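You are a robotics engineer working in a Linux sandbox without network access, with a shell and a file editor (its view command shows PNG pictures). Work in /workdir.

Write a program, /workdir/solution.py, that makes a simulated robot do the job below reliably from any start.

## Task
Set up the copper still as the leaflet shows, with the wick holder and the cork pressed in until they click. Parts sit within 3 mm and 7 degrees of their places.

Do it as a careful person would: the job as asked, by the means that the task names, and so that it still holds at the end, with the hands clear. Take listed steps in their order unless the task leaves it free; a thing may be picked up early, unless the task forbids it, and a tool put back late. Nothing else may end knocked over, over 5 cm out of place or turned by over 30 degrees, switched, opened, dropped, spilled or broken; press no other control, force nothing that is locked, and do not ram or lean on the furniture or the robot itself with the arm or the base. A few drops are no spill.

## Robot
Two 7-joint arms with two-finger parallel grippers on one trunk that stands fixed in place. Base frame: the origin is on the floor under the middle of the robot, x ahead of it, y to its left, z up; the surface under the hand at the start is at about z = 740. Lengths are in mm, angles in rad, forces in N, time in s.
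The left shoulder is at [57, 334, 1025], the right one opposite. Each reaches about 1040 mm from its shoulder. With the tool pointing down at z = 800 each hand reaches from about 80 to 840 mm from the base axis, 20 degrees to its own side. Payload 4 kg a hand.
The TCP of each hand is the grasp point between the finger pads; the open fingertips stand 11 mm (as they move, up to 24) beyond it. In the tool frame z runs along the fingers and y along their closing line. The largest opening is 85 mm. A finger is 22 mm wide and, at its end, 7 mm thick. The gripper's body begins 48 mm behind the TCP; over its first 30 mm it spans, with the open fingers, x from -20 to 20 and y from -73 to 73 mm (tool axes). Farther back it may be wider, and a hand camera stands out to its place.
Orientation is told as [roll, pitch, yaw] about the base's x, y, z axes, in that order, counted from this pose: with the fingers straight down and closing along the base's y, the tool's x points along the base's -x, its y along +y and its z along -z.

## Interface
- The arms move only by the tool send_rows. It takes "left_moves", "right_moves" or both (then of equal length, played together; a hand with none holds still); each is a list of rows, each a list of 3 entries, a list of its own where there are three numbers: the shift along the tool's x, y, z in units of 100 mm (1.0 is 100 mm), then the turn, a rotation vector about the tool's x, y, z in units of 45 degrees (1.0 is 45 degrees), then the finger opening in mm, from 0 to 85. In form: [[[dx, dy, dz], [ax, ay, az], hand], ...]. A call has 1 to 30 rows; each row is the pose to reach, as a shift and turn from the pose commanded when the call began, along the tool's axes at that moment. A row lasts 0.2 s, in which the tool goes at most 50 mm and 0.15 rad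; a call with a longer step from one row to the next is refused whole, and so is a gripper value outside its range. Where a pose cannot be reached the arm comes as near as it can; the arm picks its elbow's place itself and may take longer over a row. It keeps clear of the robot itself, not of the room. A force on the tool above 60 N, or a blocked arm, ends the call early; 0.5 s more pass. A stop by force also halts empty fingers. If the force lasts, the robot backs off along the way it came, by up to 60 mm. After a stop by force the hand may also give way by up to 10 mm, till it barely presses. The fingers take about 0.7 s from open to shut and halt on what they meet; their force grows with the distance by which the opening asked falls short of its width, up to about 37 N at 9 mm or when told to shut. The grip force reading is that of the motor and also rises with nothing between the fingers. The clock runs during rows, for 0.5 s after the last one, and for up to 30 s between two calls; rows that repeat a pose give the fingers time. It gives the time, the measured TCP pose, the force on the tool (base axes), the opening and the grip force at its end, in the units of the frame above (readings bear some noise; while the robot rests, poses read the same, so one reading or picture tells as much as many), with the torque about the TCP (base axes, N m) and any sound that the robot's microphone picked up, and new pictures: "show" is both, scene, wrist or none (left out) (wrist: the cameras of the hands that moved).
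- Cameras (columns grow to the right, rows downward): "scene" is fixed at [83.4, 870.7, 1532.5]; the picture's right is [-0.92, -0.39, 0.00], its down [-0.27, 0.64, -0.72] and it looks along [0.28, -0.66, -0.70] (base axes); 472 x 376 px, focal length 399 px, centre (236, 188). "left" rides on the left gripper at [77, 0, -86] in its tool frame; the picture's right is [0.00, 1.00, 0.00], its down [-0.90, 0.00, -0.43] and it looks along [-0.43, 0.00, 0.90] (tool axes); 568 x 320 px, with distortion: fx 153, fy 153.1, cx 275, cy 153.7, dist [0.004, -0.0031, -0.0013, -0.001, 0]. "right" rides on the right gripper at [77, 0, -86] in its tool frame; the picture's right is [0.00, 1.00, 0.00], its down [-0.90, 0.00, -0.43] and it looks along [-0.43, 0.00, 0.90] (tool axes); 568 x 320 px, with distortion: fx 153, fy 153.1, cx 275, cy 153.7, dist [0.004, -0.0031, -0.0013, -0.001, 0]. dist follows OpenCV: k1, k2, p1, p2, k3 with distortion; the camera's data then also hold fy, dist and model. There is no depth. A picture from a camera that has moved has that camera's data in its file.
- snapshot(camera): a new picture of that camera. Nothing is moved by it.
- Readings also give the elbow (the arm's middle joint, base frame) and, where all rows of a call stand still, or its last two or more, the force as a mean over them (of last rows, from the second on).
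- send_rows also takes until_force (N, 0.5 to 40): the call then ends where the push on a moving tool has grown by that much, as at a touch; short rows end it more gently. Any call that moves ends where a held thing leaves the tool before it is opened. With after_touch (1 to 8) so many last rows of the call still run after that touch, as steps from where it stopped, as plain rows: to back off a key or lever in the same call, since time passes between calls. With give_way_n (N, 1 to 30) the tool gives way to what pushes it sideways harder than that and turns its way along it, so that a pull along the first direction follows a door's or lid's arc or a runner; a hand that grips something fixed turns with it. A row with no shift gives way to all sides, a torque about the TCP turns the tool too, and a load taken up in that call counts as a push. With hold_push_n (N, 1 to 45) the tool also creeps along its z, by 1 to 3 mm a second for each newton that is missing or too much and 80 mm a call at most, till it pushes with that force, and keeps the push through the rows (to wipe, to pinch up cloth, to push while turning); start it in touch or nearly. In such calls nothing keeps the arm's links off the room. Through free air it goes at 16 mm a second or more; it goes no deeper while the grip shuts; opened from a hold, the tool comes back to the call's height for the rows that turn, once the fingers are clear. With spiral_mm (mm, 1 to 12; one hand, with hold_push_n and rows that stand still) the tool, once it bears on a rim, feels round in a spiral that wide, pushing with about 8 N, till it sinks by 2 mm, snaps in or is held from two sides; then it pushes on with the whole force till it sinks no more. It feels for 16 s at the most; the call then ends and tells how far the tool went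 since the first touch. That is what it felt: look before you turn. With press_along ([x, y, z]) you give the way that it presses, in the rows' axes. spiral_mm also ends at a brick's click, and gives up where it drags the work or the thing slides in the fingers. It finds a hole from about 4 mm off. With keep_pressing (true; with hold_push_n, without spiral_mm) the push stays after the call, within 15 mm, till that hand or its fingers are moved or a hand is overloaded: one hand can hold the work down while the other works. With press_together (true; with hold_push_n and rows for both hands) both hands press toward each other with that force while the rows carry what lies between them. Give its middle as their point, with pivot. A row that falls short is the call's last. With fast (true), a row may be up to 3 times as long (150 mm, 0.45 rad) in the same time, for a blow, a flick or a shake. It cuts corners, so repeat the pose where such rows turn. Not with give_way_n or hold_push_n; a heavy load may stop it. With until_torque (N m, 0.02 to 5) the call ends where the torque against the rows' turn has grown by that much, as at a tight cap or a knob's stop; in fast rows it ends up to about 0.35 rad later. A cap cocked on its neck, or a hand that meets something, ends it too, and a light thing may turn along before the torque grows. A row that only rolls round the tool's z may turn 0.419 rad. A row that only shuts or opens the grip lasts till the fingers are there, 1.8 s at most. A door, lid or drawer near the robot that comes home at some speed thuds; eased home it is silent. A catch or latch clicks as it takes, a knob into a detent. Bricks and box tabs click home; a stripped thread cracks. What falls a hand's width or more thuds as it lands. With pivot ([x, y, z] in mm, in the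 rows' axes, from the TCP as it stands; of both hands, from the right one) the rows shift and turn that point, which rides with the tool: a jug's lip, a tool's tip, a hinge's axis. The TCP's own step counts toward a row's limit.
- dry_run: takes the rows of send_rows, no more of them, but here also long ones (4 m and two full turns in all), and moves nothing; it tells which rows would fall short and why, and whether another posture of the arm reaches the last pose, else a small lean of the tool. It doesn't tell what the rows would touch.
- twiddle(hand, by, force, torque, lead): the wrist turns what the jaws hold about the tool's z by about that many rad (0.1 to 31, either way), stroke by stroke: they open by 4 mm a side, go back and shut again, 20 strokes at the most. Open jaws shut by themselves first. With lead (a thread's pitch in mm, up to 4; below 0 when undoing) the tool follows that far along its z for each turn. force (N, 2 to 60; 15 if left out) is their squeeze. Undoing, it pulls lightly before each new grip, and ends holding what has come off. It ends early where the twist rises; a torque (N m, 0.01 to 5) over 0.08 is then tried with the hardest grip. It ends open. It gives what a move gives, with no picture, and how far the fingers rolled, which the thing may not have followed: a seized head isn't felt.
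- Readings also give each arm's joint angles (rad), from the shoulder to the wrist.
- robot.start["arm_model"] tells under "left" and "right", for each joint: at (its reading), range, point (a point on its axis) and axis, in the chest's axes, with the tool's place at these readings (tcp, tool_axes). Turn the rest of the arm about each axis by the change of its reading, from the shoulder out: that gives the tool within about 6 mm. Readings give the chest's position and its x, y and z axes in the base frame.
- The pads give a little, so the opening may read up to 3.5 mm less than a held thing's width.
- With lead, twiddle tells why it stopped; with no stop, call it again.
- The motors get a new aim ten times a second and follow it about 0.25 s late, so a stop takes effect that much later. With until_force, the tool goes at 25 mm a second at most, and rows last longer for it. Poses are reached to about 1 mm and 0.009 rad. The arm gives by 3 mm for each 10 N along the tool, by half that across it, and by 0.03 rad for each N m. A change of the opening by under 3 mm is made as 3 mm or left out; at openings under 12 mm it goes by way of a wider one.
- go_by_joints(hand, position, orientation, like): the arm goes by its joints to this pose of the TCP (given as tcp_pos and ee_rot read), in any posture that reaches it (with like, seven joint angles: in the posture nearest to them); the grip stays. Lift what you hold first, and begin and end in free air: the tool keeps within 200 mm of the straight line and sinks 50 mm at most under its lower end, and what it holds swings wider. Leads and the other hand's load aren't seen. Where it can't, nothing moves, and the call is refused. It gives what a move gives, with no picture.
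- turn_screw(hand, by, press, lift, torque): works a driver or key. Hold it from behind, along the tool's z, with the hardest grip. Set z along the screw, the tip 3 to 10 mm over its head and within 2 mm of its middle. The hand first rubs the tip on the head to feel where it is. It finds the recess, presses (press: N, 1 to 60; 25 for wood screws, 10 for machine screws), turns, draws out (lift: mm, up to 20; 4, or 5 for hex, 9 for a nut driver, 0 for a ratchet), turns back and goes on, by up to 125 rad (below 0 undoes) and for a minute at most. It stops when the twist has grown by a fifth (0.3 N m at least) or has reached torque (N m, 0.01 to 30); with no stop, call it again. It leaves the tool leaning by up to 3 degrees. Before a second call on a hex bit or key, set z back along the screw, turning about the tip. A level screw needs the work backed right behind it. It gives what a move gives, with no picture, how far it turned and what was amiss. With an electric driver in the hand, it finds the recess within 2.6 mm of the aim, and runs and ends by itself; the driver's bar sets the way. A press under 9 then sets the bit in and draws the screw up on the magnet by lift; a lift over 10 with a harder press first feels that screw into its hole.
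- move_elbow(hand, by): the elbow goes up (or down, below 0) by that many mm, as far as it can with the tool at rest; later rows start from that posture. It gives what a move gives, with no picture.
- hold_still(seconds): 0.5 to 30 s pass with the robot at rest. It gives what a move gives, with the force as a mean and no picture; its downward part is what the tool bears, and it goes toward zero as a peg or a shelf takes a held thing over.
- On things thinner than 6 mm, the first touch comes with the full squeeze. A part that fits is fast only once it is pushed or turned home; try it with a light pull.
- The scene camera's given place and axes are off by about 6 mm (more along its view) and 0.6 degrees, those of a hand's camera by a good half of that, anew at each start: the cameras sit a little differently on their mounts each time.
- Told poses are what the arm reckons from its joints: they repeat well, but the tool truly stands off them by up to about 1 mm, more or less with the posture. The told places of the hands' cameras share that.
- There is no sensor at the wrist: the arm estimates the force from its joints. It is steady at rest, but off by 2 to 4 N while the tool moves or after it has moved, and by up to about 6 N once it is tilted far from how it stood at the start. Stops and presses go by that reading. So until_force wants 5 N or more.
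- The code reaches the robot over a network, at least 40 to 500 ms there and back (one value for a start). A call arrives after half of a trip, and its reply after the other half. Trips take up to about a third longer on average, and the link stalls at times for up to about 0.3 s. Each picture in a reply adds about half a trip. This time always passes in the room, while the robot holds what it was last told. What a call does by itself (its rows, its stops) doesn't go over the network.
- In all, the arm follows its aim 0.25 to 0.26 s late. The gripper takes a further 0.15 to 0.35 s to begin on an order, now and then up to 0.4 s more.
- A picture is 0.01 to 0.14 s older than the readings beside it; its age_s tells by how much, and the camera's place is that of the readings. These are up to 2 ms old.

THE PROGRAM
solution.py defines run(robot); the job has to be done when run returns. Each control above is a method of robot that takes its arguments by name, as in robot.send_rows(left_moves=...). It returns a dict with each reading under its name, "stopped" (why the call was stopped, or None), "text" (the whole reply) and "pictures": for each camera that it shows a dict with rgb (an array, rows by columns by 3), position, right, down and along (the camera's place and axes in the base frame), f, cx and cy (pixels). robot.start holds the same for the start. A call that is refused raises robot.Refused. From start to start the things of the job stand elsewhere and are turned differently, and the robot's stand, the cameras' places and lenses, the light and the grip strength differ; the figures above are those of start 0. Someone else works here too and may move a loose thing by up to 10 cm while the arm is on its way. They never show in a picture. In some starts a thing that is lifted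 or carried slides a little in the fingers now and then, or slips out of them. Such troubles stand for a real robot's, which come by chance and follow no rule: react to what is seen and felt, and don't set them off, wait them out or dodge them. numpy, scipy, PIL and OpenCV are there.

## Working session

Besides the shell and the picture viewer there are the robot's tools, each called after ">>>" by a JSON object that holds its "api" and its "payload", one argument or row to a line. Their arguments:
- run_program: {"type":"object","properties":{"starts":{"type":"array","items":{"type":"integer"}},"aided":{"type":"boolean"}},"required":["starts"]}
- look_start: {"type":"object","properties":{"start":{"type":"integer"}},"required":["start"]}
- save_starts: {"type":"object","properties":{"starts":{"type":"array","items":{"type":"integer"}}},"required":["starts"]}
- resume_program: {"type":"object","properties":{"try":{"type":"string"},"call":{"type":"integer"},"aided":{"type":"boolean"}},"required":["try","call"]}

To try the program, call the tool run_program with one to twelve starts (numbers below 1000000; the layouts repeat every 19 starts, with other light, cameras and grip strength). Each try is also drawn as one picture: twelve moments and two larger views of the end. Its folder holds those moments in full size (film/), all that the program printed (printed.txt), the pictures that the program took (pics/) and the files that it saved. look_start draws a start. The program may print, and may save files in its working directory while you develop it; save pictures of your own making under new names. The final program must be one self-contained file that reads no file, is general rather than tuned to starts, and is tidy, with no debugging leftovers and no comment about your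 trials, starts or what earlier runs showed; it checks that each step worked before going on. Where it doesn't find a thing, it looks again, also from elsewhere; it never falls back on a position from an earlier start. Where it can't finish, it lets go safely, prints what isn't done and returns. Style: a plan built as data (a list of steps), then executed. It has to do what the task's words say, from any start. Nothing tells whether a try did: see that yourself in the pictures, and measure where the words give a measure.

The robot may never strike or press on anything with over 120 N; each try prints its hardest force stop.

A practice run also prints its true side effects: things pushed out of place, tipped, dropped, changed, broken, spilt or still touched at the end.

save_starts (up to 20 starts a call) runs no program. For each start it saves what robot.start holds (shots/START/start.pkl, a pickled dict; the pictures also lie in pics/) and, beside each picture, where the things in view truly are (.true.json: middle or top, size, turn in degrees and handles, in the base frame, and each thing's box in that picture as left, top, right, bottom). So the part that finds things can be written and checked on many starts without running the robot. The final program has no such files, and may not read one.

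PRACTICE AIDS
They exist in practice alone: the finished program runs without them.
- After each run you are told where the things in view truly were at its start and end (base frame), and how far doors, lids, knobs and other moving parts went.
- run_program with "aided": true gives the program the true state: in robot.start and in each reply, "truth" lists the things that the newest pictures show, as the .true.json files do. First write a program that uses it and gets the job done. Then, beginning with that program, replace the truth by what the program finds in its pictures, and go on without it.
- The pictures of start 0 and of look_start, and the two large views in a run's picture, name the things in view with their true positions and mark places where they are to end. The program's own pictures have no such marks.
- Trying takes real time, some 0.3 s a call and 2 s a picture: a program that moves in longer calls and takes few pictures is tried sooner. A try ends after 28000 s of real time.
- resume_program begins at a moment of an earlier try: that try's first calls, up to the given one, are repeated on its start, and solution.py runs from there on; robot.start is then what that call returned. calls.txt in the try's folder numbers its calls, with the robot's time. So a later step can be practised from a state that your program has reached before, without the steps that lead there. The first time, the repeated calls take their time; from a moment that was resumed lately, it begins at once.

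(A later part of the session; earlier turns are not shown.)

```bash
cd /workdir && cat src/65_search.py src/70_survey.py src/75_grasp.py
```

```text
# ---------------------------------------------------------------- telling the parts apart

ON_TABLE = np.array([1, 1, 0, 0, 0, 0])
TURNING = np.array([0, 0, 0, 0, 0, 1])
LIKELY, SURE = 0.33, 0.45      # qualities of a match


def home_in(kind, place, shots, hiders, span=None):
    """From a rough place of a resting part to the true one; returns the quality (up to 1) and the pose."""
    shape, turns = kind.shape, kind.period_at(place) > 0
    shots = best_views(shots, carry(place, shape.points), 3)
    suits, place = slide(shape, place, shots, span or 6 + shape.reach / 4, hiders)
    if suits < 0.15:
        return 0.0, place
    if turns:
        centre = carry(place, shape.points.mean(0))
        place = max((slide(shape, moved(place, TURNING * yaw * min(0.3, 12 / shape.reach), centre), shots, 5, hiders)
                     for yaw in (-1, -0.5, 0, 0.5, 1)), key=first)[1]
    place, support = fit(shape, place, shots, 4 * ON_TABLE + 0.15 * TURNING * turns, hiders, (2.5, 2, 1.5, 1, 1))
    return (support + slide(shape, place, shots, 0, hiders)[0]) / 2, place


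def poses_at(kind, rests, spot, shots, hiders):
    """The three ways of resting with its middle near a spot that suit the pictures best."""
    shots, tried = best_views(shots, spot + kind.shape.points - kind.shape.middle, 2), []
    for rest in rests:
        for yaw in np.arange(0, kind.period_at(rest) + 0.01, min(0.55, 20 / kind.shape.reach)):
            place = pose(yaw=yaw) @ rest
            place[:3, 3] += np.r_[(spot - carry(place, kind.shape.middle))[:2], TABLE]
            tried.append(slide(kind.shape, place, shots, 6 + kind.shape.reach / 4, hiders))
            if tried[0][0] < 0 and len(tried) > 3 and max(tried, key=first)[0] < 0:
                break
    return [place for _, place in sorted(tried, key=first)[-3:]]


def guesses_for(name, rests, evidence, shots, hiders):
    """Places where a part may be, as (quality, thing)."""
    kind, places = KINDS[name], []
    for rest in rests:
        places += [place for score, place in evidence.matches(kind.shape, rest, kind.period_at(rest), 3) if score > 0.04]
    if kind.shape.reach < 40 and len(rests) > 1:
        spots = []
        for middle in [carry(place, kind.shape.middle) for place in places] + evidence.spots(2):
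            if all(np.linalg.norm((middle - spot)[:2]) > 12 for spot in spots):
                spots.append(middle)
        places = [place for spot in spots for place in poses_at(kind, rests, spot, shots, hiders)]
    else:
        places += [moved(place, TURNING * np.pi, carry(place, kind.shape.middle))
                   for place in places if kind.period_at(place) > THIRD]
    fits = [home_in(kind, place, shots, hiders) for place in places]
    return [(quality, Thing(name, kind.shape, place)) for quality, place in fits if quality > LIKELY]


def overlap(one, other):
    """Whether the middle of the smaller of two things lies within the larger one, seen from above."""
    small, large = sorted((one, other), key=lambda thing: thing.shape.reach)
    hull = cv2.convexHull(np.ascontiguousarray(large.body.points[:, :2]))
    return cv2.pointPolygonTest(hull, tuple(map(float, small.middle[:2])), True) > -2


def identify(names, evidence, shots, known, any_rest=False):
    """Finds these parts one by one, the surest first; returns them as (quality, thing)."""
    found, guesses, known = [], {}, list(known)
    while True:
        missing = [name for name in names if all(name != thing.name for _, thing in found)]
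        for name in missing:
            if name not in guesses:
                rests = KINDS[name].rests if any_rest else KINDS[name].usual
                guesses[name] = [guess for guess in guesses_for(name, rests, evidence, shots, known)
                                 if not any(overlap(guess[1], other) for other in known)]
        if not any(guesses[name] for name in missing):
            return found
        found.append(max((guess for name in missing for guess in guesses[name]), key=first))
        known.append(found[-1][1])
        known[-1].q = (found[-1][0], sorted([(round(g[0], 2), g[1].name) for n in missing for g in guesses[n] if overlap(g[1], known[-1]) and (g[1].name != known[-1].name or g[1].pose[:3, 2] @ known[-1].pose[:3, 2] < 0.9 or 'rack' in g[1].name and g[1].pose[:3, 0] @ known[-1].pose[:3, 0] < 0.9)])[-1:])  # DEV
        evidence.rule_out(evidence.inside(known[-1].body.points))
        guesses = {name: [guess for guess in guesses[name] if not overlap(guess[1], known[-1])] for name in missing}
        if max((guess[0] for rest in guesses.values() for guess in rest), default=0) < SURE + 0.1:
            guesses = {name: rest for name, rest in guesses.items() if rest and max(rest, key=first)[0] > SURE}


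# ---------------------------------------------------------------- getting to know the table

def best_fit(evidence, shots, shape, rest, period, outline=None, count=4):
    """Of a large shape's likeliest places the one where its edges fit best, as (quality, pose)."""
    found = [(0.0, None)]
    for score, place in evidence.matches(shape, rest, period, count):
        place, support = fit(outline or shape, place, shots, 15 * ON_TABLE + 0.1 * TURNING, spreads=(4, 3, 2, 1.5, 1))
        found.append((score + support, place))
    return max(found, key=lambda pair: pair[0])


class Crew:
    """Both hands, and what is known of the room."""

    def __init__(self, robot):
        self.link = Link(robot)
        self.hands = [Hand(self.link, "left"), Hand(self.link, "right")]
        self.hands[0].other, self.hands[1].other = self.hands[::-1]
        self.room = None

    def nearest(self, point):
        return sorted(self.hands, key=lambda hand: np.linalg.norm(point[:2] - hand.chain.shoulder[:2]))

    def overview(self):
        """Finds the table, the leaflet and the board from high above."""
        shots = [hand.look() for hand in self.hands]
        for hand in self.hands:
            hand.settle_elbow(hand.home)
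            shots.append(hand.look())
        for slant in (0.6, 0.9, 0.3):
            self.know_table(Evidence(shots, (0, -1000), (1400, 1100), 6, 0).table())
            middle = self.room.table.mean(0)
            for hand in self.hands:
                shots.append(hand.look_at(np.r_[middle + (120, 130 * hand.side), TABLE + 60], 450, slant, -0.4 * hand.side))
            evidence = Evidence(shots, (0, -1000), (1400, 1100), 6, 110)
            self.know_table(evidence.table())
            evidence.rule_out(~evidence.inside(self.room.table))
            upright, leaflet = best_fit(evidence, shots, LEAFLET_FOOT, pose(yaw=-0.7) @ LEAFLET_REST, 1.4, LEAFLET)
            flat, board = best_fit(evidence, shots, BOARD, np.eye(4), 2 * np.pi)
            note("overview", self.room.table.min(0).round(), self.room.table.max(0).round(), round(upright, 2), leaflet[:2, 3].round(), round(flat, 2), board[:2, 3].round(), round(np.degrees(yaw_of(board))))  # DEV
            if min(upright, flat) > 0.55:
                self.room.add(Thing("leaflet", LEAFLET, leaflet, 8))
                self.room.add(Thing("board", BOARD, board))
                self.room.floor = TABLE + 100
                return
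        raise Trouble("the board or the leaflet is not to be seen")

    def know_table(self, table):
        if table is None:
            raise Trouble("the table is not to be seen")
        self.room = Room(table)
        for hand in self.hands:
            hand.room = self.room

    def calibrate(self, hand):
        """Corrects how the hand's camera sits, by views of the board from several sides."""
        board = self.room.things["board"]
        bearing = np.arctan2(*(board.middle - hand.chain.shoulder)[1::-1])
        shots = [hand.look_at(board.middle, 210, slant, bearing + hand.side * yaw)
                 for yaw, slant in ((0.6, 0.7), (1.6, 0.15), (3.0, 0.0), (4.4, 0.3), (5.5, 0.55))]
        fits = []
        for flip in (0, np.pi):
            hand.mount.fix = np.eye(4)
            place, support = fit(BOARD, board.pose @ pose(yaw=flip), shots, 10 * ON_TABLE + 0.05 * TURNING,
                                 mount=hand.mount, spreads=(9, 7, 6, 5, 4, 3, 2, 1.5, 1, 1, 0.7))
            fits.append((support, place, hand.mount.fix))
        support, place, hand.mount.fix = max(fits, key=lambda result: result[0])
        note("calibrate", [round(f[0], 2) for f in fits], place[:2, 3].round(1), hand.mount.fix[:3, 3].round(1), np.degrees(turn_vector(hand.mount.fix[:3, :3])).round(2))  # DEV
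        board.put(place)
        return shots

    def scan(self, hand):
        """Pictures from above of the hand's half of the table."""
        low, high = self.room.table.min(0), self.room.table.max(0)
        leaflet, shots = self.room.things["leaflet"], []
        for column, y in enumerate((low[1] + high[1]) / 2 + hand.side * np.array([95, 290, 485])):
            for x in (low[0] + np.array([90, 275, 460]))[::1 if column % 2 else -1]:
                target = np.array([x, y, TABLE + 20])
                behind, beside, _ = carry(inverse(pose(leaflet.pose[:3, 3], yaw=yaw_of(leaflet.pose))), target)
                if abs(beside) < 210 and behind > -40:
                    target[0] -= behind + 40
                shots.append(hand.look_at(target, 235))
        return shots

    def evidence(self, shots, low=(0, -2000), high=(2000, 2000)):
        table = self.room.table
        return Evidence(shots, np.maximum(low, table.min(0) - (50, 0)), np.minimum(high, table.max(0)), 2.5, 100,
                        self.room.things.values(), table)

    def survey(self):
        """Finds all that is on the table."""
        self.overview()
        shots = [shot for hand in self.hands[::-1] for shot in self.calibrate(hand) + self.scan(hand)]
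        evidence = self.evidence(shots)
        for _, whole in identify(RACKS, evidence, shots, self.room.things.values()):
            rack, parts = RACKS[whole.name]
            self.room.add(Thing(whole.name, rack, whole.pose))
            for name, at in parts.items():
                self.room.add(Thing(name, KINDS[name].shape, whole.pose @ pose(at)))
        for _, thing in identify(LOOSE, evidence, shots, self.room.things.values()):
            self.room.add(thing)
        self.room.floor = TABLE + 15

    def seek(self, name, around):
        """Finds a part that is not where it was taken to be: near a point first, then all over the table."""
        self.room.things.pop(name, None)
        self.room.floor = TABLE + 100
        hand, shots = self.nearest(around)[0], []
        for offset in ((0, 0), (80, 0), (-40, 70), (-40, -70)):
            shots.append(hand.look_at(np.r_[around[:2] + offset, TABLE + 20], 235))
        found = identify([name], self.evidence(shots, around[:2] - 220, around[:2] + 220), shots,
                         self.room.things.values(), any_rest=True)
        if not found:
            shots = [shot for hand in self.hands for shot in self.scan(hand)]
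            found = identify([name], self.evidence(shots), shots, self.room.things.values(), any_rest=True)
        if not found:
            raise Trouble(f"the {name} is not to be found")
        note("seek", name, round(found[0][0], 2), found[0][1].pose[:3, 3], np.degrees(tilt_of(found[0][1].pose)))  # DEV
        self.room.floor = TABLE + 15
        return self.room.add(found[0][1])


# ---------------------------------------------------------------- choosing how to take a part

@dataclass(eq=False)
class Hold:
    """One way of having a part in the fingers: the tool's pose in the part's frame, the part's width,
    and the middle of where the pads touch it."""
    cost: float
    shape: Shape
    tool: np.ndarray
    width: float
    pivot: np.ndarray

    @cached_property
    def clean(self):
        """Whether nothing but the pads touches the part."""
        boxes = np.vstack([finger_boxes(self.width + 3), HAND_BOXES])
        return box_clearance(boxes, carry(inverse(self.tool), self.shape.points)) > 1


@dataclass
class Berth:
    """Where a part is while it is taken or let go of, and how wide the fingers open there."""
    cost: float
    place: np.ndarray
    opening: float


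@dataclass
class Transfer:
    """Which hand takes a part how, where from and where to."""
    cost: float
    hand: Hand
    hold: Hold
    start: Berth
    end: Berth


@lru_cache(maxsize=None)
def holds_of(kind):
    """The ways in which the pads get a good line on a part, in families that have the tool turned alike."""
    families = []
    for grip in kind.grips:
        line, tip = np.linspace(grip.start, grip.end, 60), fingertip(grip.width)
        span = np.linalg.norm(line[-1] - line[0])
        step = 1.5 if span < 14 else 3.0
        offsets = np.array(list(itertools.product(np.arange(-12, 13, step), (0,), np.arange(-3, 9 + min(span, 20), step))))
        for flip, lean in itertools.product((0, np.pi) if kind.period or not grip.leans else (0,),
                                            np.arange(-10, 11) / 4 if grip.leans else (0,)):
            axes, family = turn(grip.turned) @ tool_axes(flip, lean), []
            x, _, z = np.moveaxis((line - line[-1]) @ axes - offsets[:, None], -1, 0)
            touches = (np.abs(x) < PAD - 1) & (z < -1) & (z > -30)
            for i in np.flatnonzero(touches.mean(1) * span > 5):
                aside, deep = x[i, touches[i]].mean(), -z[i, touches[i]].mean()
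                cost = 10 / (touches[i].mean() * span) + abs(aside) / 15 + 1 / deep + deep / 100
                family.append(Hold(cost, kind.shape, pose(line[-1] + axes @ (offsets[i] - UP * tip), axes),
                                   grip.width, line[touches[i]].mean(0)))
            families.append(sorted(family, key=lambda hold: hold.cost))
    return [family for family in families if family]


def spins_of(kind, place):
    """The poses that a part at this place has when it is turned into itself."""
    if kind.period:
        return [place @ pose(yaw=yaw) for yaw in np.arange(0, WHOLE - 0.1, kind.period)]
    level = np.arctan2(place[2, 1], place[2, 0]) if tilt_of(place) > 0.1 else -yaw_of(place)
    return [place @ pose(yaw=level + yaw) for yaw in np.arange(36) * WHOLE / 36]


@lru_cache(maxsize=None)
def hand_skin(width, opening):
    """Points on the open fingers; and on the whole hand, with the fingertips as they close to a width."""
    fingers = np.vstack([skin(*box, 4.0) for box in finger_boxes(opening)[[0, 1, 5, 6]]])
    coarse = np.vstack([finger_boxes(opening)[[2, 3, 4, 7, 8, 9]], HAND_BOXES]) + [[-3], [3]]
    others = [skin(*box, 4.0) for box in finger_boxes(width)[::5]] + [skin(*box, 12.0) for box in coarse]
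    return len(fingers), np.vstack([fingers, *others]).T.astype(np.float32)


class Site:
    """A place where a part is to be taken or left, straight from above.  It keeps how high
    the hand has to stay round it, for several clearances."""
    CLEARANCES, DREADS = (1.5, 3, 5, 8), (np.inf, 4.0, 1.0, 0.3, 0.0)
    SPAN = 330

    def __init__(self, room, thing, place, rise=50.0):
        self.kind, self.rise = KINDS[thing.name], rise
        self.places = np.array(spins_of(self.kind, place))
        self.corner = np.r_[place[:2, 3] - self.SPAN - 0.5, 0]
        others = self.relief(np.vstack([body.points + UP * 2 * body.margin for body in room.bodies([thing])]), 13)
        self.heights = np.stack([cv2.dilate(others, disc(c)).ravel() + c / 2.5 for c in self.CLEARANCES])
        self.own = cv2.dilate(self.relief(carry(place, thing.shape.points), 5), disc(1)).ravel()
        self.turns, self.strain, self.berth = map(lru_cache(maxsize=None), (self.turns, self.strain, self.berth))

    def relief(self, points, gap):
        """The greatest height of the points over each square millimetre, with narrow gaps closed."""
        heights = np.full((2 * self.SPAN,) * 2, TABLE, np.float32)
        cells = (points - self.corner)[:, :2].astype(int)
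        within = ((cells >= 0) & (cells < 2 * self.SPAN)).all(1)
        np.maximum.at(heights, tuple(cells[within].T), points[within, 2].astype(np.float32))
        return cv2.morphologyEx(heights, cv2.MORPH_CLOSE, np.ones((gap, gap)))

    def crowding(self, tool, width, opening):
        """What it costs that the hand comes near to things."""
        fingers, points = hand_skin(width, opening)
        x, y, z = np.float32(tool[:3, :3]) @ points + np.float32(tool[:3, 3] - self.corner)[:, None]
        cells = x.astype(int) * 2 * self.SPAN + y.astype(int)
        if (z[:fingers] < self.own.take(cells[:fingers])).any():
            return np.inf
        return self.DREADS[(z > self.heights.take(cells, axis=1, mode="clip")).all(1).sum()]

    def turns(self, hand, lead):
        """The part's spins that suit a family of holds, the likeliest first, with what their slants cost."""
        tools = self.places @ lead.tool
        outward = unit((tools[0, :3, 3] - hand.chain.shoulder) * (1, 1, 0))
        tilts, rolls = np.arccos(np.clip(-tools[:, 2, 2], -1, 1)), np.abs(tools[:, 2, 1])
        costs = 0.7 * tilts ** 2 + 0.1 * (1 - tools[:, :3, 0] @ outward) + 5 * rolls ** 2
        return [(costs[i], i) for i in np.argsort(costs) if tilts[i] < 1.65 and rolls[i] < 0.55]

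    def strain(self, hand, lead, spin):
        """What the arm's posture costs for a family of holds, down there and above."""
        tools = [shifted(self.places[spin] @ lead.tool, UP * up) for up in (self.rise, 0)]
        if not hand.chain.in_reach(tools[0]) or hand.clearance(tools[0], HAND_BOXES) < ROOMY + 2:
            return np.inf
        ease = min(hand.ease(hand.chain.posture(tool)) for tool in tools)
        return 2 * max(0, 0.55 - ease) if ease > LEEWAY else np.inf

    def berth(self, hand, lead, hold):
        """The best way for a hand to be here with a hold, or None."""
        best, limit = None, 8.0
        tips = carry(hold.tool, corners(finger_boxes(hold.width)[::5]).reshape(-1, 3))
        lowest = (self.places[:, 2, :3] @ tips.T).min(1) + self.places[:, 2, 3]
        for slant, spin in self.turns(hand, lead):
            if slant >= limit:
                break
            base = slant + self.strain(hand, lead, spin) if lowest[spin] > TABLE + 0.6 else np.inf
            for extra, pinch in ((6, 1.2), (10, 0.3), (15, 0.0)):
                if base + pinch < limit:
                    opening = min(max(hold.width + extra, 14), 85)
                    cost = base + pinch + self.crowding(self.places[spin] @ hold.tool, hold.width, opening)
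                    if cost < limit:
                        best, limit = Berth(cost, self.places[spin], opening), cost - 0.03
        return best


def plan_transfer(hands, here, there, limit, backward=False):
    """The best way under the limit for one of the hands to bring a part from one site to another, or None.
    backward: the second site is the likelier one to rule a hold out."""
    best, options = None, []
    for family, hand in itertools.product(holds_of(here.kind), hands):
        turns = [site.turns(hand, family[0]) for site in (here, there)]
        if all(turns):
            options.append((family[0].cost + turns[0][0][0] + turns[1][0][0], family, hand))
    for least, family, hand in sorted(options, key=first):
        sites, lead = (there, here) if backward else (here, there), family[0]
        if least >= limit or not all(any(site.strain(hand, lead, spin) < np.inf for _, spin in site.turns(hand, lead))
                                     for site in sites):
            continue
        for hold in family:
            cost, berths = least + hold.cost - lead.cost, []
            for site in sites:
                berth = cost < limit and hold.clean and site.berth(hand, lead, hold)
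                cost += berth.cost - site.turns(hand, lead)[0][0] if berth else np.inf
                berths.append(berth)
            if cost < limit:
                best, limit = Transfer(cost, hand, hold, *berths[::-1 if backward else 1]), 0.93 * cost
    return best


def free_spots(room, thing):
    """Open places on the table, those that are roomy and near to the thing first."""
    others = np.vstack([body.points[::3, :2] for body in room.bodies([thing])])
    low, high = room.table.min(0) + 70, room.table.max(0) - 110
    grid = np.stack(np.meshgrid(*[np.arange(a, b, 25) for a, b in zip(low, high)]), -1).reshape(-1, 2)
    free = cKDTree(others).query(grid)[0] - thing.shape.reach
    worth = (np.minimum(free, 110) - np.linalg.norm(grid - thing.middle[:2], axis=1) / 8
             - np.maximum(np.linalg.norm(np.abs(grid) - (57, 250), axis=1) - 520, 0))
    spots = []
    for i in np.argsort(-worth):
        if free[i] > 20 and len(spots) < 6 and all(np.linalg.norm(grid[i] - spot) > 90 for spot in spots):
            spots.append(grid[i])
    return spots


def plan_relay(hands, thing, here, there, limit):
    """The best way to set a thing down in the open so that it can be brought on from there, or None."""
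    best, room, kind = None, hands[0].room, here.kind
    rests = sorted(kind.rests, key=lambda rest: abs(tilt_of(rest) - min(tilt_of(thing.pose), np.pi / 2)))
    for rest, spot in itertools.product(rests, free_spots(room, thing)):
        for yaw in np.arange(0, max(kind.period_at(rest), 0.1), np.pi / 3):
            place = pose(yaw=yaw) @ rest
            place[:3, 3] += (*(spot - carry(place, kind.shape.middle)[:2]), TABLE)
            stop = Site(room, thing, place)
            relay = plan_transfer(hands, here, stop, limit - 1.5)
            onward = relay and plan_transfer(hands, stop, there, limit - relay.cost, backward=True)
            if onward:
                best, limit = relay, 0.9 * (relay.cost + onward.cost)
                best.total = relay.cost + onward.cost  # DEV
        if best:
            return best
    return None
```

```bash
cd /workdir && cat src/80_plan.py src/85_build.py dev/rec.py dev/e7.py mt.py vt.py ed.py mk.sh
```

```text
# ---------------------------------------------------------------- the plan

@dataclass(frozen=True)
class Step:
    """A part, the things that take it, where its origin ends on the board, and how deep it goes into them."""
    part: str
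    onto: tuple
    seat: tuple
    depth: float
    clicks: bool = False


PLAN = [
    Step("lamp", ("board",), (BOILER_X, 0, 18), 3.5),
    Step("flask", ("board",), (COOLER_X, 0, 18), 3.5),
    Step("wick holder", ("lamp",), (BOILER_X, 0, 37), 8, clicks=True),
    Step("funnel", ("flask",), (COOLER_X, 0, 56), 12),
    *[Step(leg, ("board",), tuple(socket), 12) for leg, socket in zip(LEGS, thirds(52, BOILER_X, 20))],
    Step("trivet", ("board",), (BOILER_X, 0, 72), 10),
    Step("tripod", ("board",), (COOLER_X, 0, 18), 8),
    Step("boiler", ("trivet",), (BOILER_X, 0, 76.5), 7),
    Step("can", ("tripod",), (COOLER_X, 0, 102), 8),
    Step("sieve", ("boiler",), (BOILER_X, 0, 131), 14),
    Step("coil", ("can",), (COOLER_X, 0, 92), 20),
    Step("column", ("boiler",), (BOILER_X, 0, 136), 10),
    Step("lid", ("coil",), (COOLER_X, 0, 190), 28),
    Step("basket", ("column",), (BOILER_X, 0, 146), 46),
    Step("dome", ("column",), (BOILER_X, 0, 184), 8),
    Step("pipe", ("dome", "coil"), (5, 0, 210), 10),
    Step("cork", ("pipe",), (BOILER_X, 0, 262), 8, clicks=True),
    Step("thermometer", ("cork",), (BOILER_X, 0, 263.5), 20)]


# ---------------------------------------------------------------- handling the parts

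class Lost(Trouble):
    """A part is not where it was taken to be."""


def mouth_of(thing):
    """Where the thing takes the next part, in its own frame."""
    return np.array([-67.0 if thing.name == "pipe" else 0, 0, thing.shape.points[:, 2].max()])


class Builder(Crew):
    """Carries out the steps of the plan."""

    def others(self, thing):
        return [other for other in [*self.room.things.values(), *(hand.load for hand in self.hands)]
                if other and other is not thing]

    def nominal(self, name):
        return self.room.things["board"].pose @ pose(next(step.seat for step in PLAN if step.part == name))

    # -- taking

    def sight(self, thing, shots, turns):
        """Corrects a thing's pose by pictures from straight above; returns how well its edges fit."""
        place, support = fit(thing.shape, thing.pose, shots, (3, 3, 2, 0, 0, 0.1 * turns), self.others(thing))
        note("sight", thing.name, round(support, 2), place[:3, 3] - thing.pose[:3, 3], round(np.degrees(turn_vector(place[:3, :3] @ thing.pose[:3, :3].T)[2]), 1), show=[(thing.name, place)])  # DEV
        thing.put(shifted(place, UP * (thing.pose - place)[2, 3]))
        return support

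    def locate(self, hand, thing, facing):
        """Looks at a loose thing from close above and corrects its pose."""
        top = np.r_[thing.middle[:2], thing.body.high[2]]
        shot = hand.look_at(top, 110 + thing.shape.reach / 2, 0.0, facing)
        if self.sight(thing, [shot], KINDS[thing.name].period_at(thing.pose) > 0) < 0.25:
            raise Lost(f"the {thing.name} has been moved")

    def choose(self, thing, step):
        """The next transfer that brings a thing toward its seat, and whether it gets there with it."""
        short, rise = UP * 3.5 * step.clicks, step.depth + 25
        here, there = Site(self.room, thing, thing.pose), Site(self.room, thing, shifted(self.nominal(step.part), short), rise)
        direct = plan_transfer(self.hands, here, there, 12)
        relay = (not direct or direct.start.cost > 1.5) and plan_relay(
            self.hands, thing, here, there, direct.cost + 1 if direct else 18)
        if not (direct or relay):
            raise Trouble(f"there is no way to take the {thing.name}")
        rough = relay or direct
        if relay:
            there = Site(self.room, thing, relay.end.place)
        else:
            seat = self.measure(rough.hand, step, heading_of(rough.end.place @ rough.hold.tool))
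            there = Site(self.room, thing, shifted(seat, short), rise)
        self.locate(rough.hand, thing, heading_of(rough.start.place @ rough.hold.tool))
        plan = plan_transfer([rough.hand], Site(self.room, thing, thing.pose), there, 14)
        if not plan:
            raise Trouble(f"the {thing.name} lies otherwise than it seemed")
        note("plan", "relay" if relay else "", plan.hand.name, np.array([plan.hold.cost, plan.start.cost, plan.end.cost]), "tilts", np.degrees([np.pi - tilt_of(b.place @ plan.hold.tool) for b in (plan.start, plan.end)]).round(), "w", plan.hold.width, plan.start.opening, plan.end.opening)  # DEV
        return plan, not relay

    def pick(self, thing, plan):
        hand, hold, place = plan.hand, plan.hold, plan.start.place
        tool, hand.opening = place @ hold.tool, plan.start.opening
        hand.travel(hand.clear_above(tool, 20))
        seen, support = fit(thing.shape, place, [hand.look()], 3 * ON_TABLE, self.others(thing))
        note("hover", round(support, 2), (seen[:3, 3] - place[:3, 3]) @ tool[:3, :3], show=[(thing.name, seen)])  # DEV
        if support < 0.2 or np.linalg.norm(seen[:3, 3] - place[:3, 3]) > 4:
            raise Lost(f"the {thing.name} has been moved")
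        if hand.feel_to(tool, 5, 9) > 2.5:
            hand.rise()
            raise Lost(f"the fingers met something on their way to the {thing.name}")
        e0 = (hand.pose[:3, 3] - tool[:3, 3]) @ tool[:3, :3]  # DEV
        hand.grip(0)
        note("grip", e0, (hand.pose[:3, 3] - tool[:3, 3]) @ tool[:3, :3], "gap", round(hand.gap - hold.width, 1), hand.reading("force"))  # DEV
        if not -4.5 < hand.gap - hold.width < 3:
            hand.grip(plan.start.opening)
            hand.rise()
            raise Lost(f"the fingers did not get the {thing.name}")
        planned, seen = inverse(hold.tool), inverse(hand.pose) @ place
        slip = np.r_[carry(seen, hold.pivot) - carry(planned, hold.pivot), turn_vector(seen[:3, :3] @ planned[:3, :3].T)]
        hand.hold, hand.pivot = moved(planned, slip * (1, 0, 1, 0, 1, 0), carry(planned, hold.pivot)), hold.pivot
        hand.load = self.room.things.pop(thing.name)
        hand.seen = None
        self.check_hold(hand, hand.look(), "gripped")
        hand.rise()

    def check_hold(self, hand, shot, tag=""):
        """Corrects how the load sits in the fingers, if a picture shows that it has slid."""
        thing = hand.load
        frame = pose(carry(thing.pose, hand.pivot), shot.tool[:3, :3])
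        slack = np.array([2, 1, 2, 0.005, 0.1, 0.03 if KINDS[thing.name].period else 0.005])
        start = thing.pose if hand.seen is None else shot.tool @ hand.seen
        held, s0 = fit(thing.shape, start, [shot], slack * (0.1, 1, 0.1, 1, 0.05, 1), self.others(thing), (2, 1.5, 1, 1), frame)
        seen, support = fit(thing.shape, start, [shot], slack, self.others(thing), (4, 3, 2, 1.5, 1, 1), frame)
        d, d0 = [inverse(frame) @ p @ inverse(thing.pose) @ frame for p in (seen, held)]  # DEV
        tip = np.linalg.norm(seen[:3, 3] - held[:3, 3])
        note("hold", tag, round(s0, 2), d0[:3, 3], np.degrees(turn_vector(d0[:3, :3]))[1:], round(support, 2), d[:3, 3], np.degrees(turn_vector(d[:3, :3]))[1:], "tip", round(tip, 1), "gap", round(hand.gap, 1), show=[(thing.name, seen)], expect=thing.pose)  # DEV
        if hand.seen is None:
            hand.seen = inverse(shot.tool) @ held
            hand.hold[1, 3] += (carry(hand.seen, hand.pivot) - carry(hand.hold, hand.pivot))[1]
        elif tip > 2 and support > s0 + 0.1:
            note("slid")  # DEV

    # -- setting down

    def measure(self, hand, step, facing):
        """The pose in which a part fits the things that are to take it, as this hand's camera sees them."""
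        board, parents = self.room.things["board"], [self.room.things[name] for name in step.onto]
        if parents == [board]:
            shot = hand.look_at(carry(board.pose, (*step.seat[:2], 25)), 140, 0.0, facing)
            self.sight(board, [shot], 0.1)
            return board.pose @ pose(step.seat)
        should, are = [], []
        for parent in parents:
            shot = hand.look_at(carry(parent.pose, mouth_of(parent)), 140, 0.0, facing)
            self.sight(board, [shot], 0.1)
            self.sight(parent, [shot], 0)
            should.append(carry(self.nominal(parent.name), mouth_of(parent)) * (1, 1, 0))
            are.append(carry(parent.pose, mouth_of(parent)) * (1, 1, 0))
            note("parent", parent.name, (are[-1] - should[-1])[:2])  # DEV
        centre, off = np.mean(should, 0), np.mean(are, 0) - np.mean(should, 0)
        yaw = np.cross(should - centre, np.subtract(are, should))[:, 2].sum() / (np.square(should - centre).sum() + 1)
        return moved(self.nominal(step.part), np.r_[off, UP * yaw], centre)

    def insert(self, hand, step, place):
        """Lowers the load into its seat; where it meets a rim, it feels round for the way in."""
        place = shifted(place, OFFSET())  # DEV
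        hand.travel(hand.clear_above(place @ inverse(hand.hold), step.depth + 4))
        enough = max(2.0, step.depth * 0.3)
        for attempt in range(4):
            self.check_hold(hand, hand.look(), "above")
            tool = place @ inverse(hand.hold)
            hand.feel_to(shifted(tool, UP * (step.depth + 3)), 5, 9)
            note("near", hand.pose[:3, 3] - hand.aim[:3, 3], round((hand.pose - tool)[2, 3] - step.depth - 3, 1))  # DEV
            left = hand.feel_to(shifted(tool, -UP * 4), 1.3, 6) - 4
            note("insert", "err", (hand.pose[:3, 3] - tool[:3, 3])[:2], "left", round(left, 1), hand.reading("force"), hand.reading("torque") * 100, hand.link.readings["stopped"] is not None)  # DEV
            for spiral in (None, 4):
                if left > enough:
                    self.check_hold(hand, hand.look(), "rim")
                    t0 = hand.link.readings["t"]  # DEV
                    reply = hand.push(8, spiral)
                    left = hand.pose[2, 3] - tool[2, 3]
                    note("spiral" if spiral else "push", hand.pose[:3, 3] - tool[:3, 3], hand.reading("force"), round(reply["t"] - t0), said(reply))  # DEV
            if step.clicks:
                self.check_hold(hand, hand.look(), "rim")
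                reply = hand.push(20)
                left = hand.pose[2, 3] - tool[2, 3]
                note("push20", hand.pose[:3, 3] - tool[:3, 3], hand.reading("force"), said(reply))  # DEV
            self.check_hold(hand, hand.look(), "after")
            if left < enough or step.depth < 4:
                return
            hand.rise()
        raise Trouble(f"the {step.part} does not go in")

    def let_go(self, hand, opening):
        thing = hand.load
        thing.put(hand.pose @ hand.hold)
        hand.load = None
        self.room.add(thing)
        hand.grip(opening)
        hand.rise()

    def set_down(self, hand, plan):
        tool = plan.end.place @ inverse(hand.hold)
        hand.travel(hand.clear_above(tool, 15))
        self.check_hold(hand, hand.look(), "above")
        hand.feel_to(shifted(plan.end.place @ inverse(hand.hold), -UP * 0.5), 3, 7)
        thing = hand.load
        self.let_go(hand, plan.end.opening)
        thing.put(plan.end.place)

    def press(self, hand, thing):
        """Pushes a part home with the shut fingertips, till it clicks."""
        top = carry(thing.pose, mouth_of(thing)) + UP * fingertip(0)
        hand.opening = 0
        tools = [pose(top, tool_axes(heading_of(hand.aim) + yaw, lean))
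                 for lean in (0, 0.2, -0.2, 0.4, -0.4) for yaw in np.array([0, 1, -1, 2, -2, 3, -3, 4, -4, 6]) * np.pi / 6]
        tool = next((tool for tool in tools if hand.ease(hand.chain.posture(shifted(tool, UP * 25))) > LEEWAY + 0.1), None)
        if tool is None:
            raise Trouble(f"the {thing.name} is out of reach")
        hand.travel(hand.clear_above(tool, 15))
        left = hand.feel_to(shifted(tool, -UP * 8), 2, 7) - 8
        before = said(hand.link.readings)  # DEV
        reply = hand.push(38)
        note("press", round(left, 1), round(hand.pose[2, 3] - tool[2, 3], 1), hand.reading("force"), before, said(reply))  # DEV
        hand.rise()
        hand.opening = 30

    def inspect(self, hand, step):
        """Looks whether a part sits in its place."""
        thing = self.room.things[step.part]
        nominal = self.nominal(step.part)
        shots = [hand.look(), hand.look_at(np.r_[thing.middle[:2], thing.body.high[2]], 125, 0.0, heading_of(hand.aim))]
        start = pose(np.r_[thing.pose[:2, 3], nominal[2, 3]], yaw=yaw_of(thing.pose))
        place, support = fit(thing.shape, start, shots, (2, 2, 2, 0.04, 0.04, 0.05 * (KINDS[step.part].period > 0)), self.others(thing))
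        note("inspect", round(support, 2), "moved", place[:2, 3] - start[:2, 3], "off", place[:3, 3] - nominal[:3, 3], "tilt", round(np.degrees(tilt_of(place)), 1), show=[(thing.name, place)], shots=2)  # DEV
        thing.put(pose(np.r_[place[:2, 3], nominal[2, 3]], yaw=yaw_of(place)))

    def fetch_and_fit(self, step):
        thing = self.room.things.get(step.part) or self.seek(step.part, self.room.things["board"].middle)
        plan, arrives = self.choose(thing, step)
        hand = plan.hand
        self.pick(thing, plan)
        if not arrives:
            self.set_down(hand, plan)
            return False
        self.insert(hand, step, plan.end.place)
        self.let_go(hand, plan.end.opening)
        if step.clicks:
            thing.put(pose(np.r_[thing.pose[:2, 3], self.nominal(step.part)[2, 3]]))
            self.press(hand, thing)
        self.inspect(hand, step)
        return True

    def carry_out(self, step):
        note("STEP", step.part)  # DEV
        for _ in range(6):
            try:
                if self.fetch_and_fit(step):
                    return
            except Dropped as reason:
                note("TROUBLE", reason)  # DEV
                hand = next(hand for hand in self.hands if hand.load)
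                hand.load, hand.opening = None, 40
                self.seek(step.part, hand.pose[:3, 3])
            except Lost as reason:
                note("TROUBLE", reason)  # DEV
                self.seek(step.part, self.room.things[step.part].middle)
        raise Trouble("it did not work out in several attempts")


import pickle as _pk, time as _time
np.set_printoptions(precision=1, suppress=True, linewidth=200, floatmode='fixed')
_REC=[None]
class Rec:
    """records all calls"""
    def __init__(s,robot):
        s._r=robot;s.start=robot.start;s.Refused=robot.Refused;s.tag='';s.f=open('log.pkl','wb');s.last=robot.start;s.n=0;s.put(('start',{},robot.start));_REC[0]=s;s.crew=None;s.txt=open('notes.txt','w')
    def put(s,x): _pk.dump(x,s.f);s.f.flush()
    def __getattr__(s,n):
        f=getattr(s._r,n)
        def g(**kw):
            t=_time.time();r=f(**kw);r['real']=_time.time()-t;r['tag']=s.tag;s.n+=1
            if 'left_tcp_pos' not in r: s.put((n,kw,{**{k:v for k,v in s.last.items() if k.startswith(('left_','right_','t'))},**r,'noread':1}))
            else: s.last=r;s.put((n,kw,r))
            return r
        return g
def state_of(c):
    return dict(fix={h.name:h.mount.fix for h in c.hands},table=c.room.table,things={k:t.pose for k,t in c.room.things.items()},opening={h.name:h.opening for h in c.hands},home={h.name:h.is_parked for h in c.hands},loads={h.name:(h.load.name,h.hold,h.pivot) for h in c.hands if h.load})
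def note(*a,**k):
    s=_REC[0]
    if not s: return
    line=' '.join(str(x) for x in (s.n,)+a);print(line,file=s.txt,flush=True)
    if a[0] in('TROUBLE','seek','END'): print(line)
    s.put(('note',dict(k,line=line,what=a[0],state=state_of(s.crew) if s.crew and s.crew.room else None),{}))
def said(r): return [l for l in r["text"].split("\n") if not l.startswith(("left_", "right_", "chest", "t:","left j","right j"))]
import os as _os
_K=int((_os.getcwd().split('start')+['0'])[1]);_rng=np.random.default_rng(_K)
def OFFSET(): return np.zeros(3)
def run(robot):
    import traceback
    t0=_time.process_time();rec=Rec(robot);c=rec.crew=Builder(rec)
    try:
        c.survey();note('END','survey cpu',round(_time.process_time()-t0),set(LOOSE)-set(c.room.things))
        for step in PLAN: c.carry_out(step)
    except Exception as e: note('END',step.part if 'step' in dir() else '',repr(e),traceback.format_exc() if not isinstance(e,Trouble) else '')
    note('END','cpu',round(_time.process_time()-t0),'t',rec.last['t'])
# metrology views
from nv import *
def metro():
    try: return pickle.load(open('metro.pkl','rb'))
    except FileNotFoundError: pass
    D={}
    for k in (1016,1035,1054,1073):
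        N,log=notes(f'014_start{k}')
        for n,kw,pics in N:
            if kw['what'] in('side','own'):
                s=mkshot(pics[-1],kw);name,pl=kw['show'][0];h,tp,hold=kw['holder'];s.holder=(tp,pics[-1][2][h+'_finger_gap']);s.what=kw['what']
                if s.what=='side': s.blind|=s.cover(carry(tp,corners(np.vstack([finger_boxes(s.holder[1]),HAND_BOXES[:1]]))[[4,9,10]]),1)
                D.setdefault(name,[]).append((s,pl))
    pickle.dump(D,open('metro.pkl','wb'));return D
def upright(s,pl,sh,out=440,pad=1.12,items=None,grid=False):
    # picture resampled onto the plane through the part's axis that faces the eye
    c=carry(pl,sh.middle);z=pl[:3,2];d=unit(c-s.eye);r=unit(np.cross(d,z));u=np.cross(r,d)
    half=pad*np.ptp(sh.points,axis=0).max()/2*1.15;g=(np.arange(out)-out/2+.5)*2*half/out
    P=c+g[None,:,None]*r-g[:,None,None]*u
    im=sample(s.rgb[...,::-1].copy(),s.project(P),cv2.INTER_CUBIC);im=np.clip(255*(im/255.)**0.7,0,255).astype('u1')
    for shp,p in items or []:
        e=carry(inverse(p),s.eye);Q,_,w=shp.outline(e,p[2,:3],half/28);Q=carry(p,Q)-s.eye;Q=Q/(Q@d)[:,None]*np.linalg.norm(c-s.eye)+s.eye-c
        for a,b in zip(Q@r,Q@u): cv2.circle(im,(int((a*out/2/half+out/2-.5)*8),int((-b*out/2/half+out/2-.5)*8)),7,(255,255,0),-1,cv2.LINE_AA,3)
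    return im
if __name__=='__main__':
    D=metro();ims=[]
    for name in sys.argv[2:]:
        name={'leg':'first leg','wick':'wick holder'}.get(name,name);sh=KINDS[name].shape;V=[x for x in D[name] if x[0].what=='side']
        pl,q=fit(sh,V[0][1],[s for s,_ in V],(2,2,2,.03,.03,.03),spreads=(5,4,3,2,1.5,1));print(name,round(q,2),(inverse(V[0][1])@pl)[:3,3],np.degrees(turn_vector((inverse(V[0][1])@pl)[:3,:3])),V[0][0].holder[1])
        for i in map(int,sys.argv[1]):
            if i<len(V): ims.append(upright(V[i][0],pl,sh,items=[(sh,pl)]))
    sheet(ims,4)
import pickle,glob,sys,time
import numpy as np
np.set_printoptions(precision=2,suppress=True,linewidth=160)
for f in sorted(glob.glob('/workdir/src/[0-9]*.py')): exec(compile(open(f).read(),f,'exec'))
def toolpose(r,n): return pose(r[n+'_tcp_pos'],Rotation.from_euler('xyz',r[n+'_ee_rot']).as_matrix()@np.diag([-1.,1,-1]))
def rundir(run): return (glob.glob(f'/workdir/runs/{run}')+glob.glob(f'/workdir/runs/{run}_*'))[0]
def readlog(run):
    f=open(rundir(run)+'/log.pkl','rb');log=[]
    try:
        while 1: log.append(pickle.load(f))
    except (EOFError,pickle.UnpicklingError): pass
    return log[0] if isinstance(log[0],list) else log
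def load(run):
    log=readlog(run);M={'left':Mount(),'right':Mount()};S=[]
    for i,(n,k,r) in enumerate(log):
        for a,p in r.get('pictures',{}).items():
            if a in M:
                s=Shot(p,toolpose(r,a),r[a+'_finger_gap'],M[a]);s.tag=r.get('tag','');s.arm=a;s.gap=r[a+'_finger_gap'];s.reply=r;s.i=i;S.append(s)
    return S,M,log
def overlay(shot,items,centre=None,size=60,out=420,gain=1.0):
    c=shot.project(carry(items[0][1],items[0][0].middle) if centre is None else np.array(centre,float))
    k=out/size;A=np.array([[k,0,out/2-k*c[0]],[0,k,out/2-k*c[1]]])
    im=cv2.warpAffine(shot.rgb[...,::-1],A,(out,out),flags=cv2.INTER_CUBIC)
    im=np.clip(255*(im/255.)**0.75*gain,0,255).astype('u1')
    for sh,pl in items:
        e=carry(inverse(pl),shot.eye)
        P,_,w=sh.outline(e,pl[2,:3],np.linalg.norm(e-sh.middle)/153/k*7)
        for (u,v),q in zip(shot.project(carry(pl,P))@A[:,:2].T+A[:,2],w):
            if abs(u)<5000 and abs(v)<5000: cv2.circle(im,(int(u*8),int(v*8)),7,(255,255,0) if q>.5 else (255,0,255),-1,cv2.LINE_AA,3)
    return im
def sheet(ims,cols,name='a'):
    ims=list(ims)
    while len(ims)%cols: ims.append(ims[0]*0)
    cv2.imwrite(f'/workdir/v/{name}.png',np.vstack([np.hstack(ims[j:j+cols]) for j in range(0,len(ims),cols)]))
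def note(*a,**k): pass
def said(r): return ''
def OFFSET(): return np.zeros(3)
def sub(f,a,b,n=1):
    f='/workdir/src/'+f if not f.startswith(('/','dev')) else f
    s=open(f).read();assert s.count(a)>=1,(f,a);open(f,'w').write(s.replace(a,b) if n==0 else s.replace(a,b,n))
def cut(f,a,b,new):
    f='/workdir/src/'+f
    s=open(f).read();i=s.index(a);j=s.index(b,i+1) if b else len(s);open(f,'w').write(s[:i]+new+s[j:])
#!/bin/bash
cd /workdir; cat src/*.py dev/rec.py "$@" > solution.py; python3 -m py_compile solution.py
```

```bash
cd /workdir && python3 mt.py 01 boiler can sieve column basket dome
```

```text
boiler 0.21 [0.22 0.27 0.64] [-0.58 -1.57 -0.  ] 57.3
can 0.67 [0.68 0.81 1.6 ] [-0.19  1.01 -0.  ] 58.5
sieve 0.44 [-0.37 -0.58 -0.46] [-0.05 -1.58 -0.  ] 12.1
column 0.59 [ 1.79  0.06 -0.33] [ 0.32  0.08 -0.  ] 58.0
basket 0.39 [-0.09 -0.41 -0.43] [-0.41 -0.15 -0.  ] 12.1
dome 0.46 [ 2.23 -0.34 -0.96] [ 0.11 -2.06 -0.  ] 20.7
```

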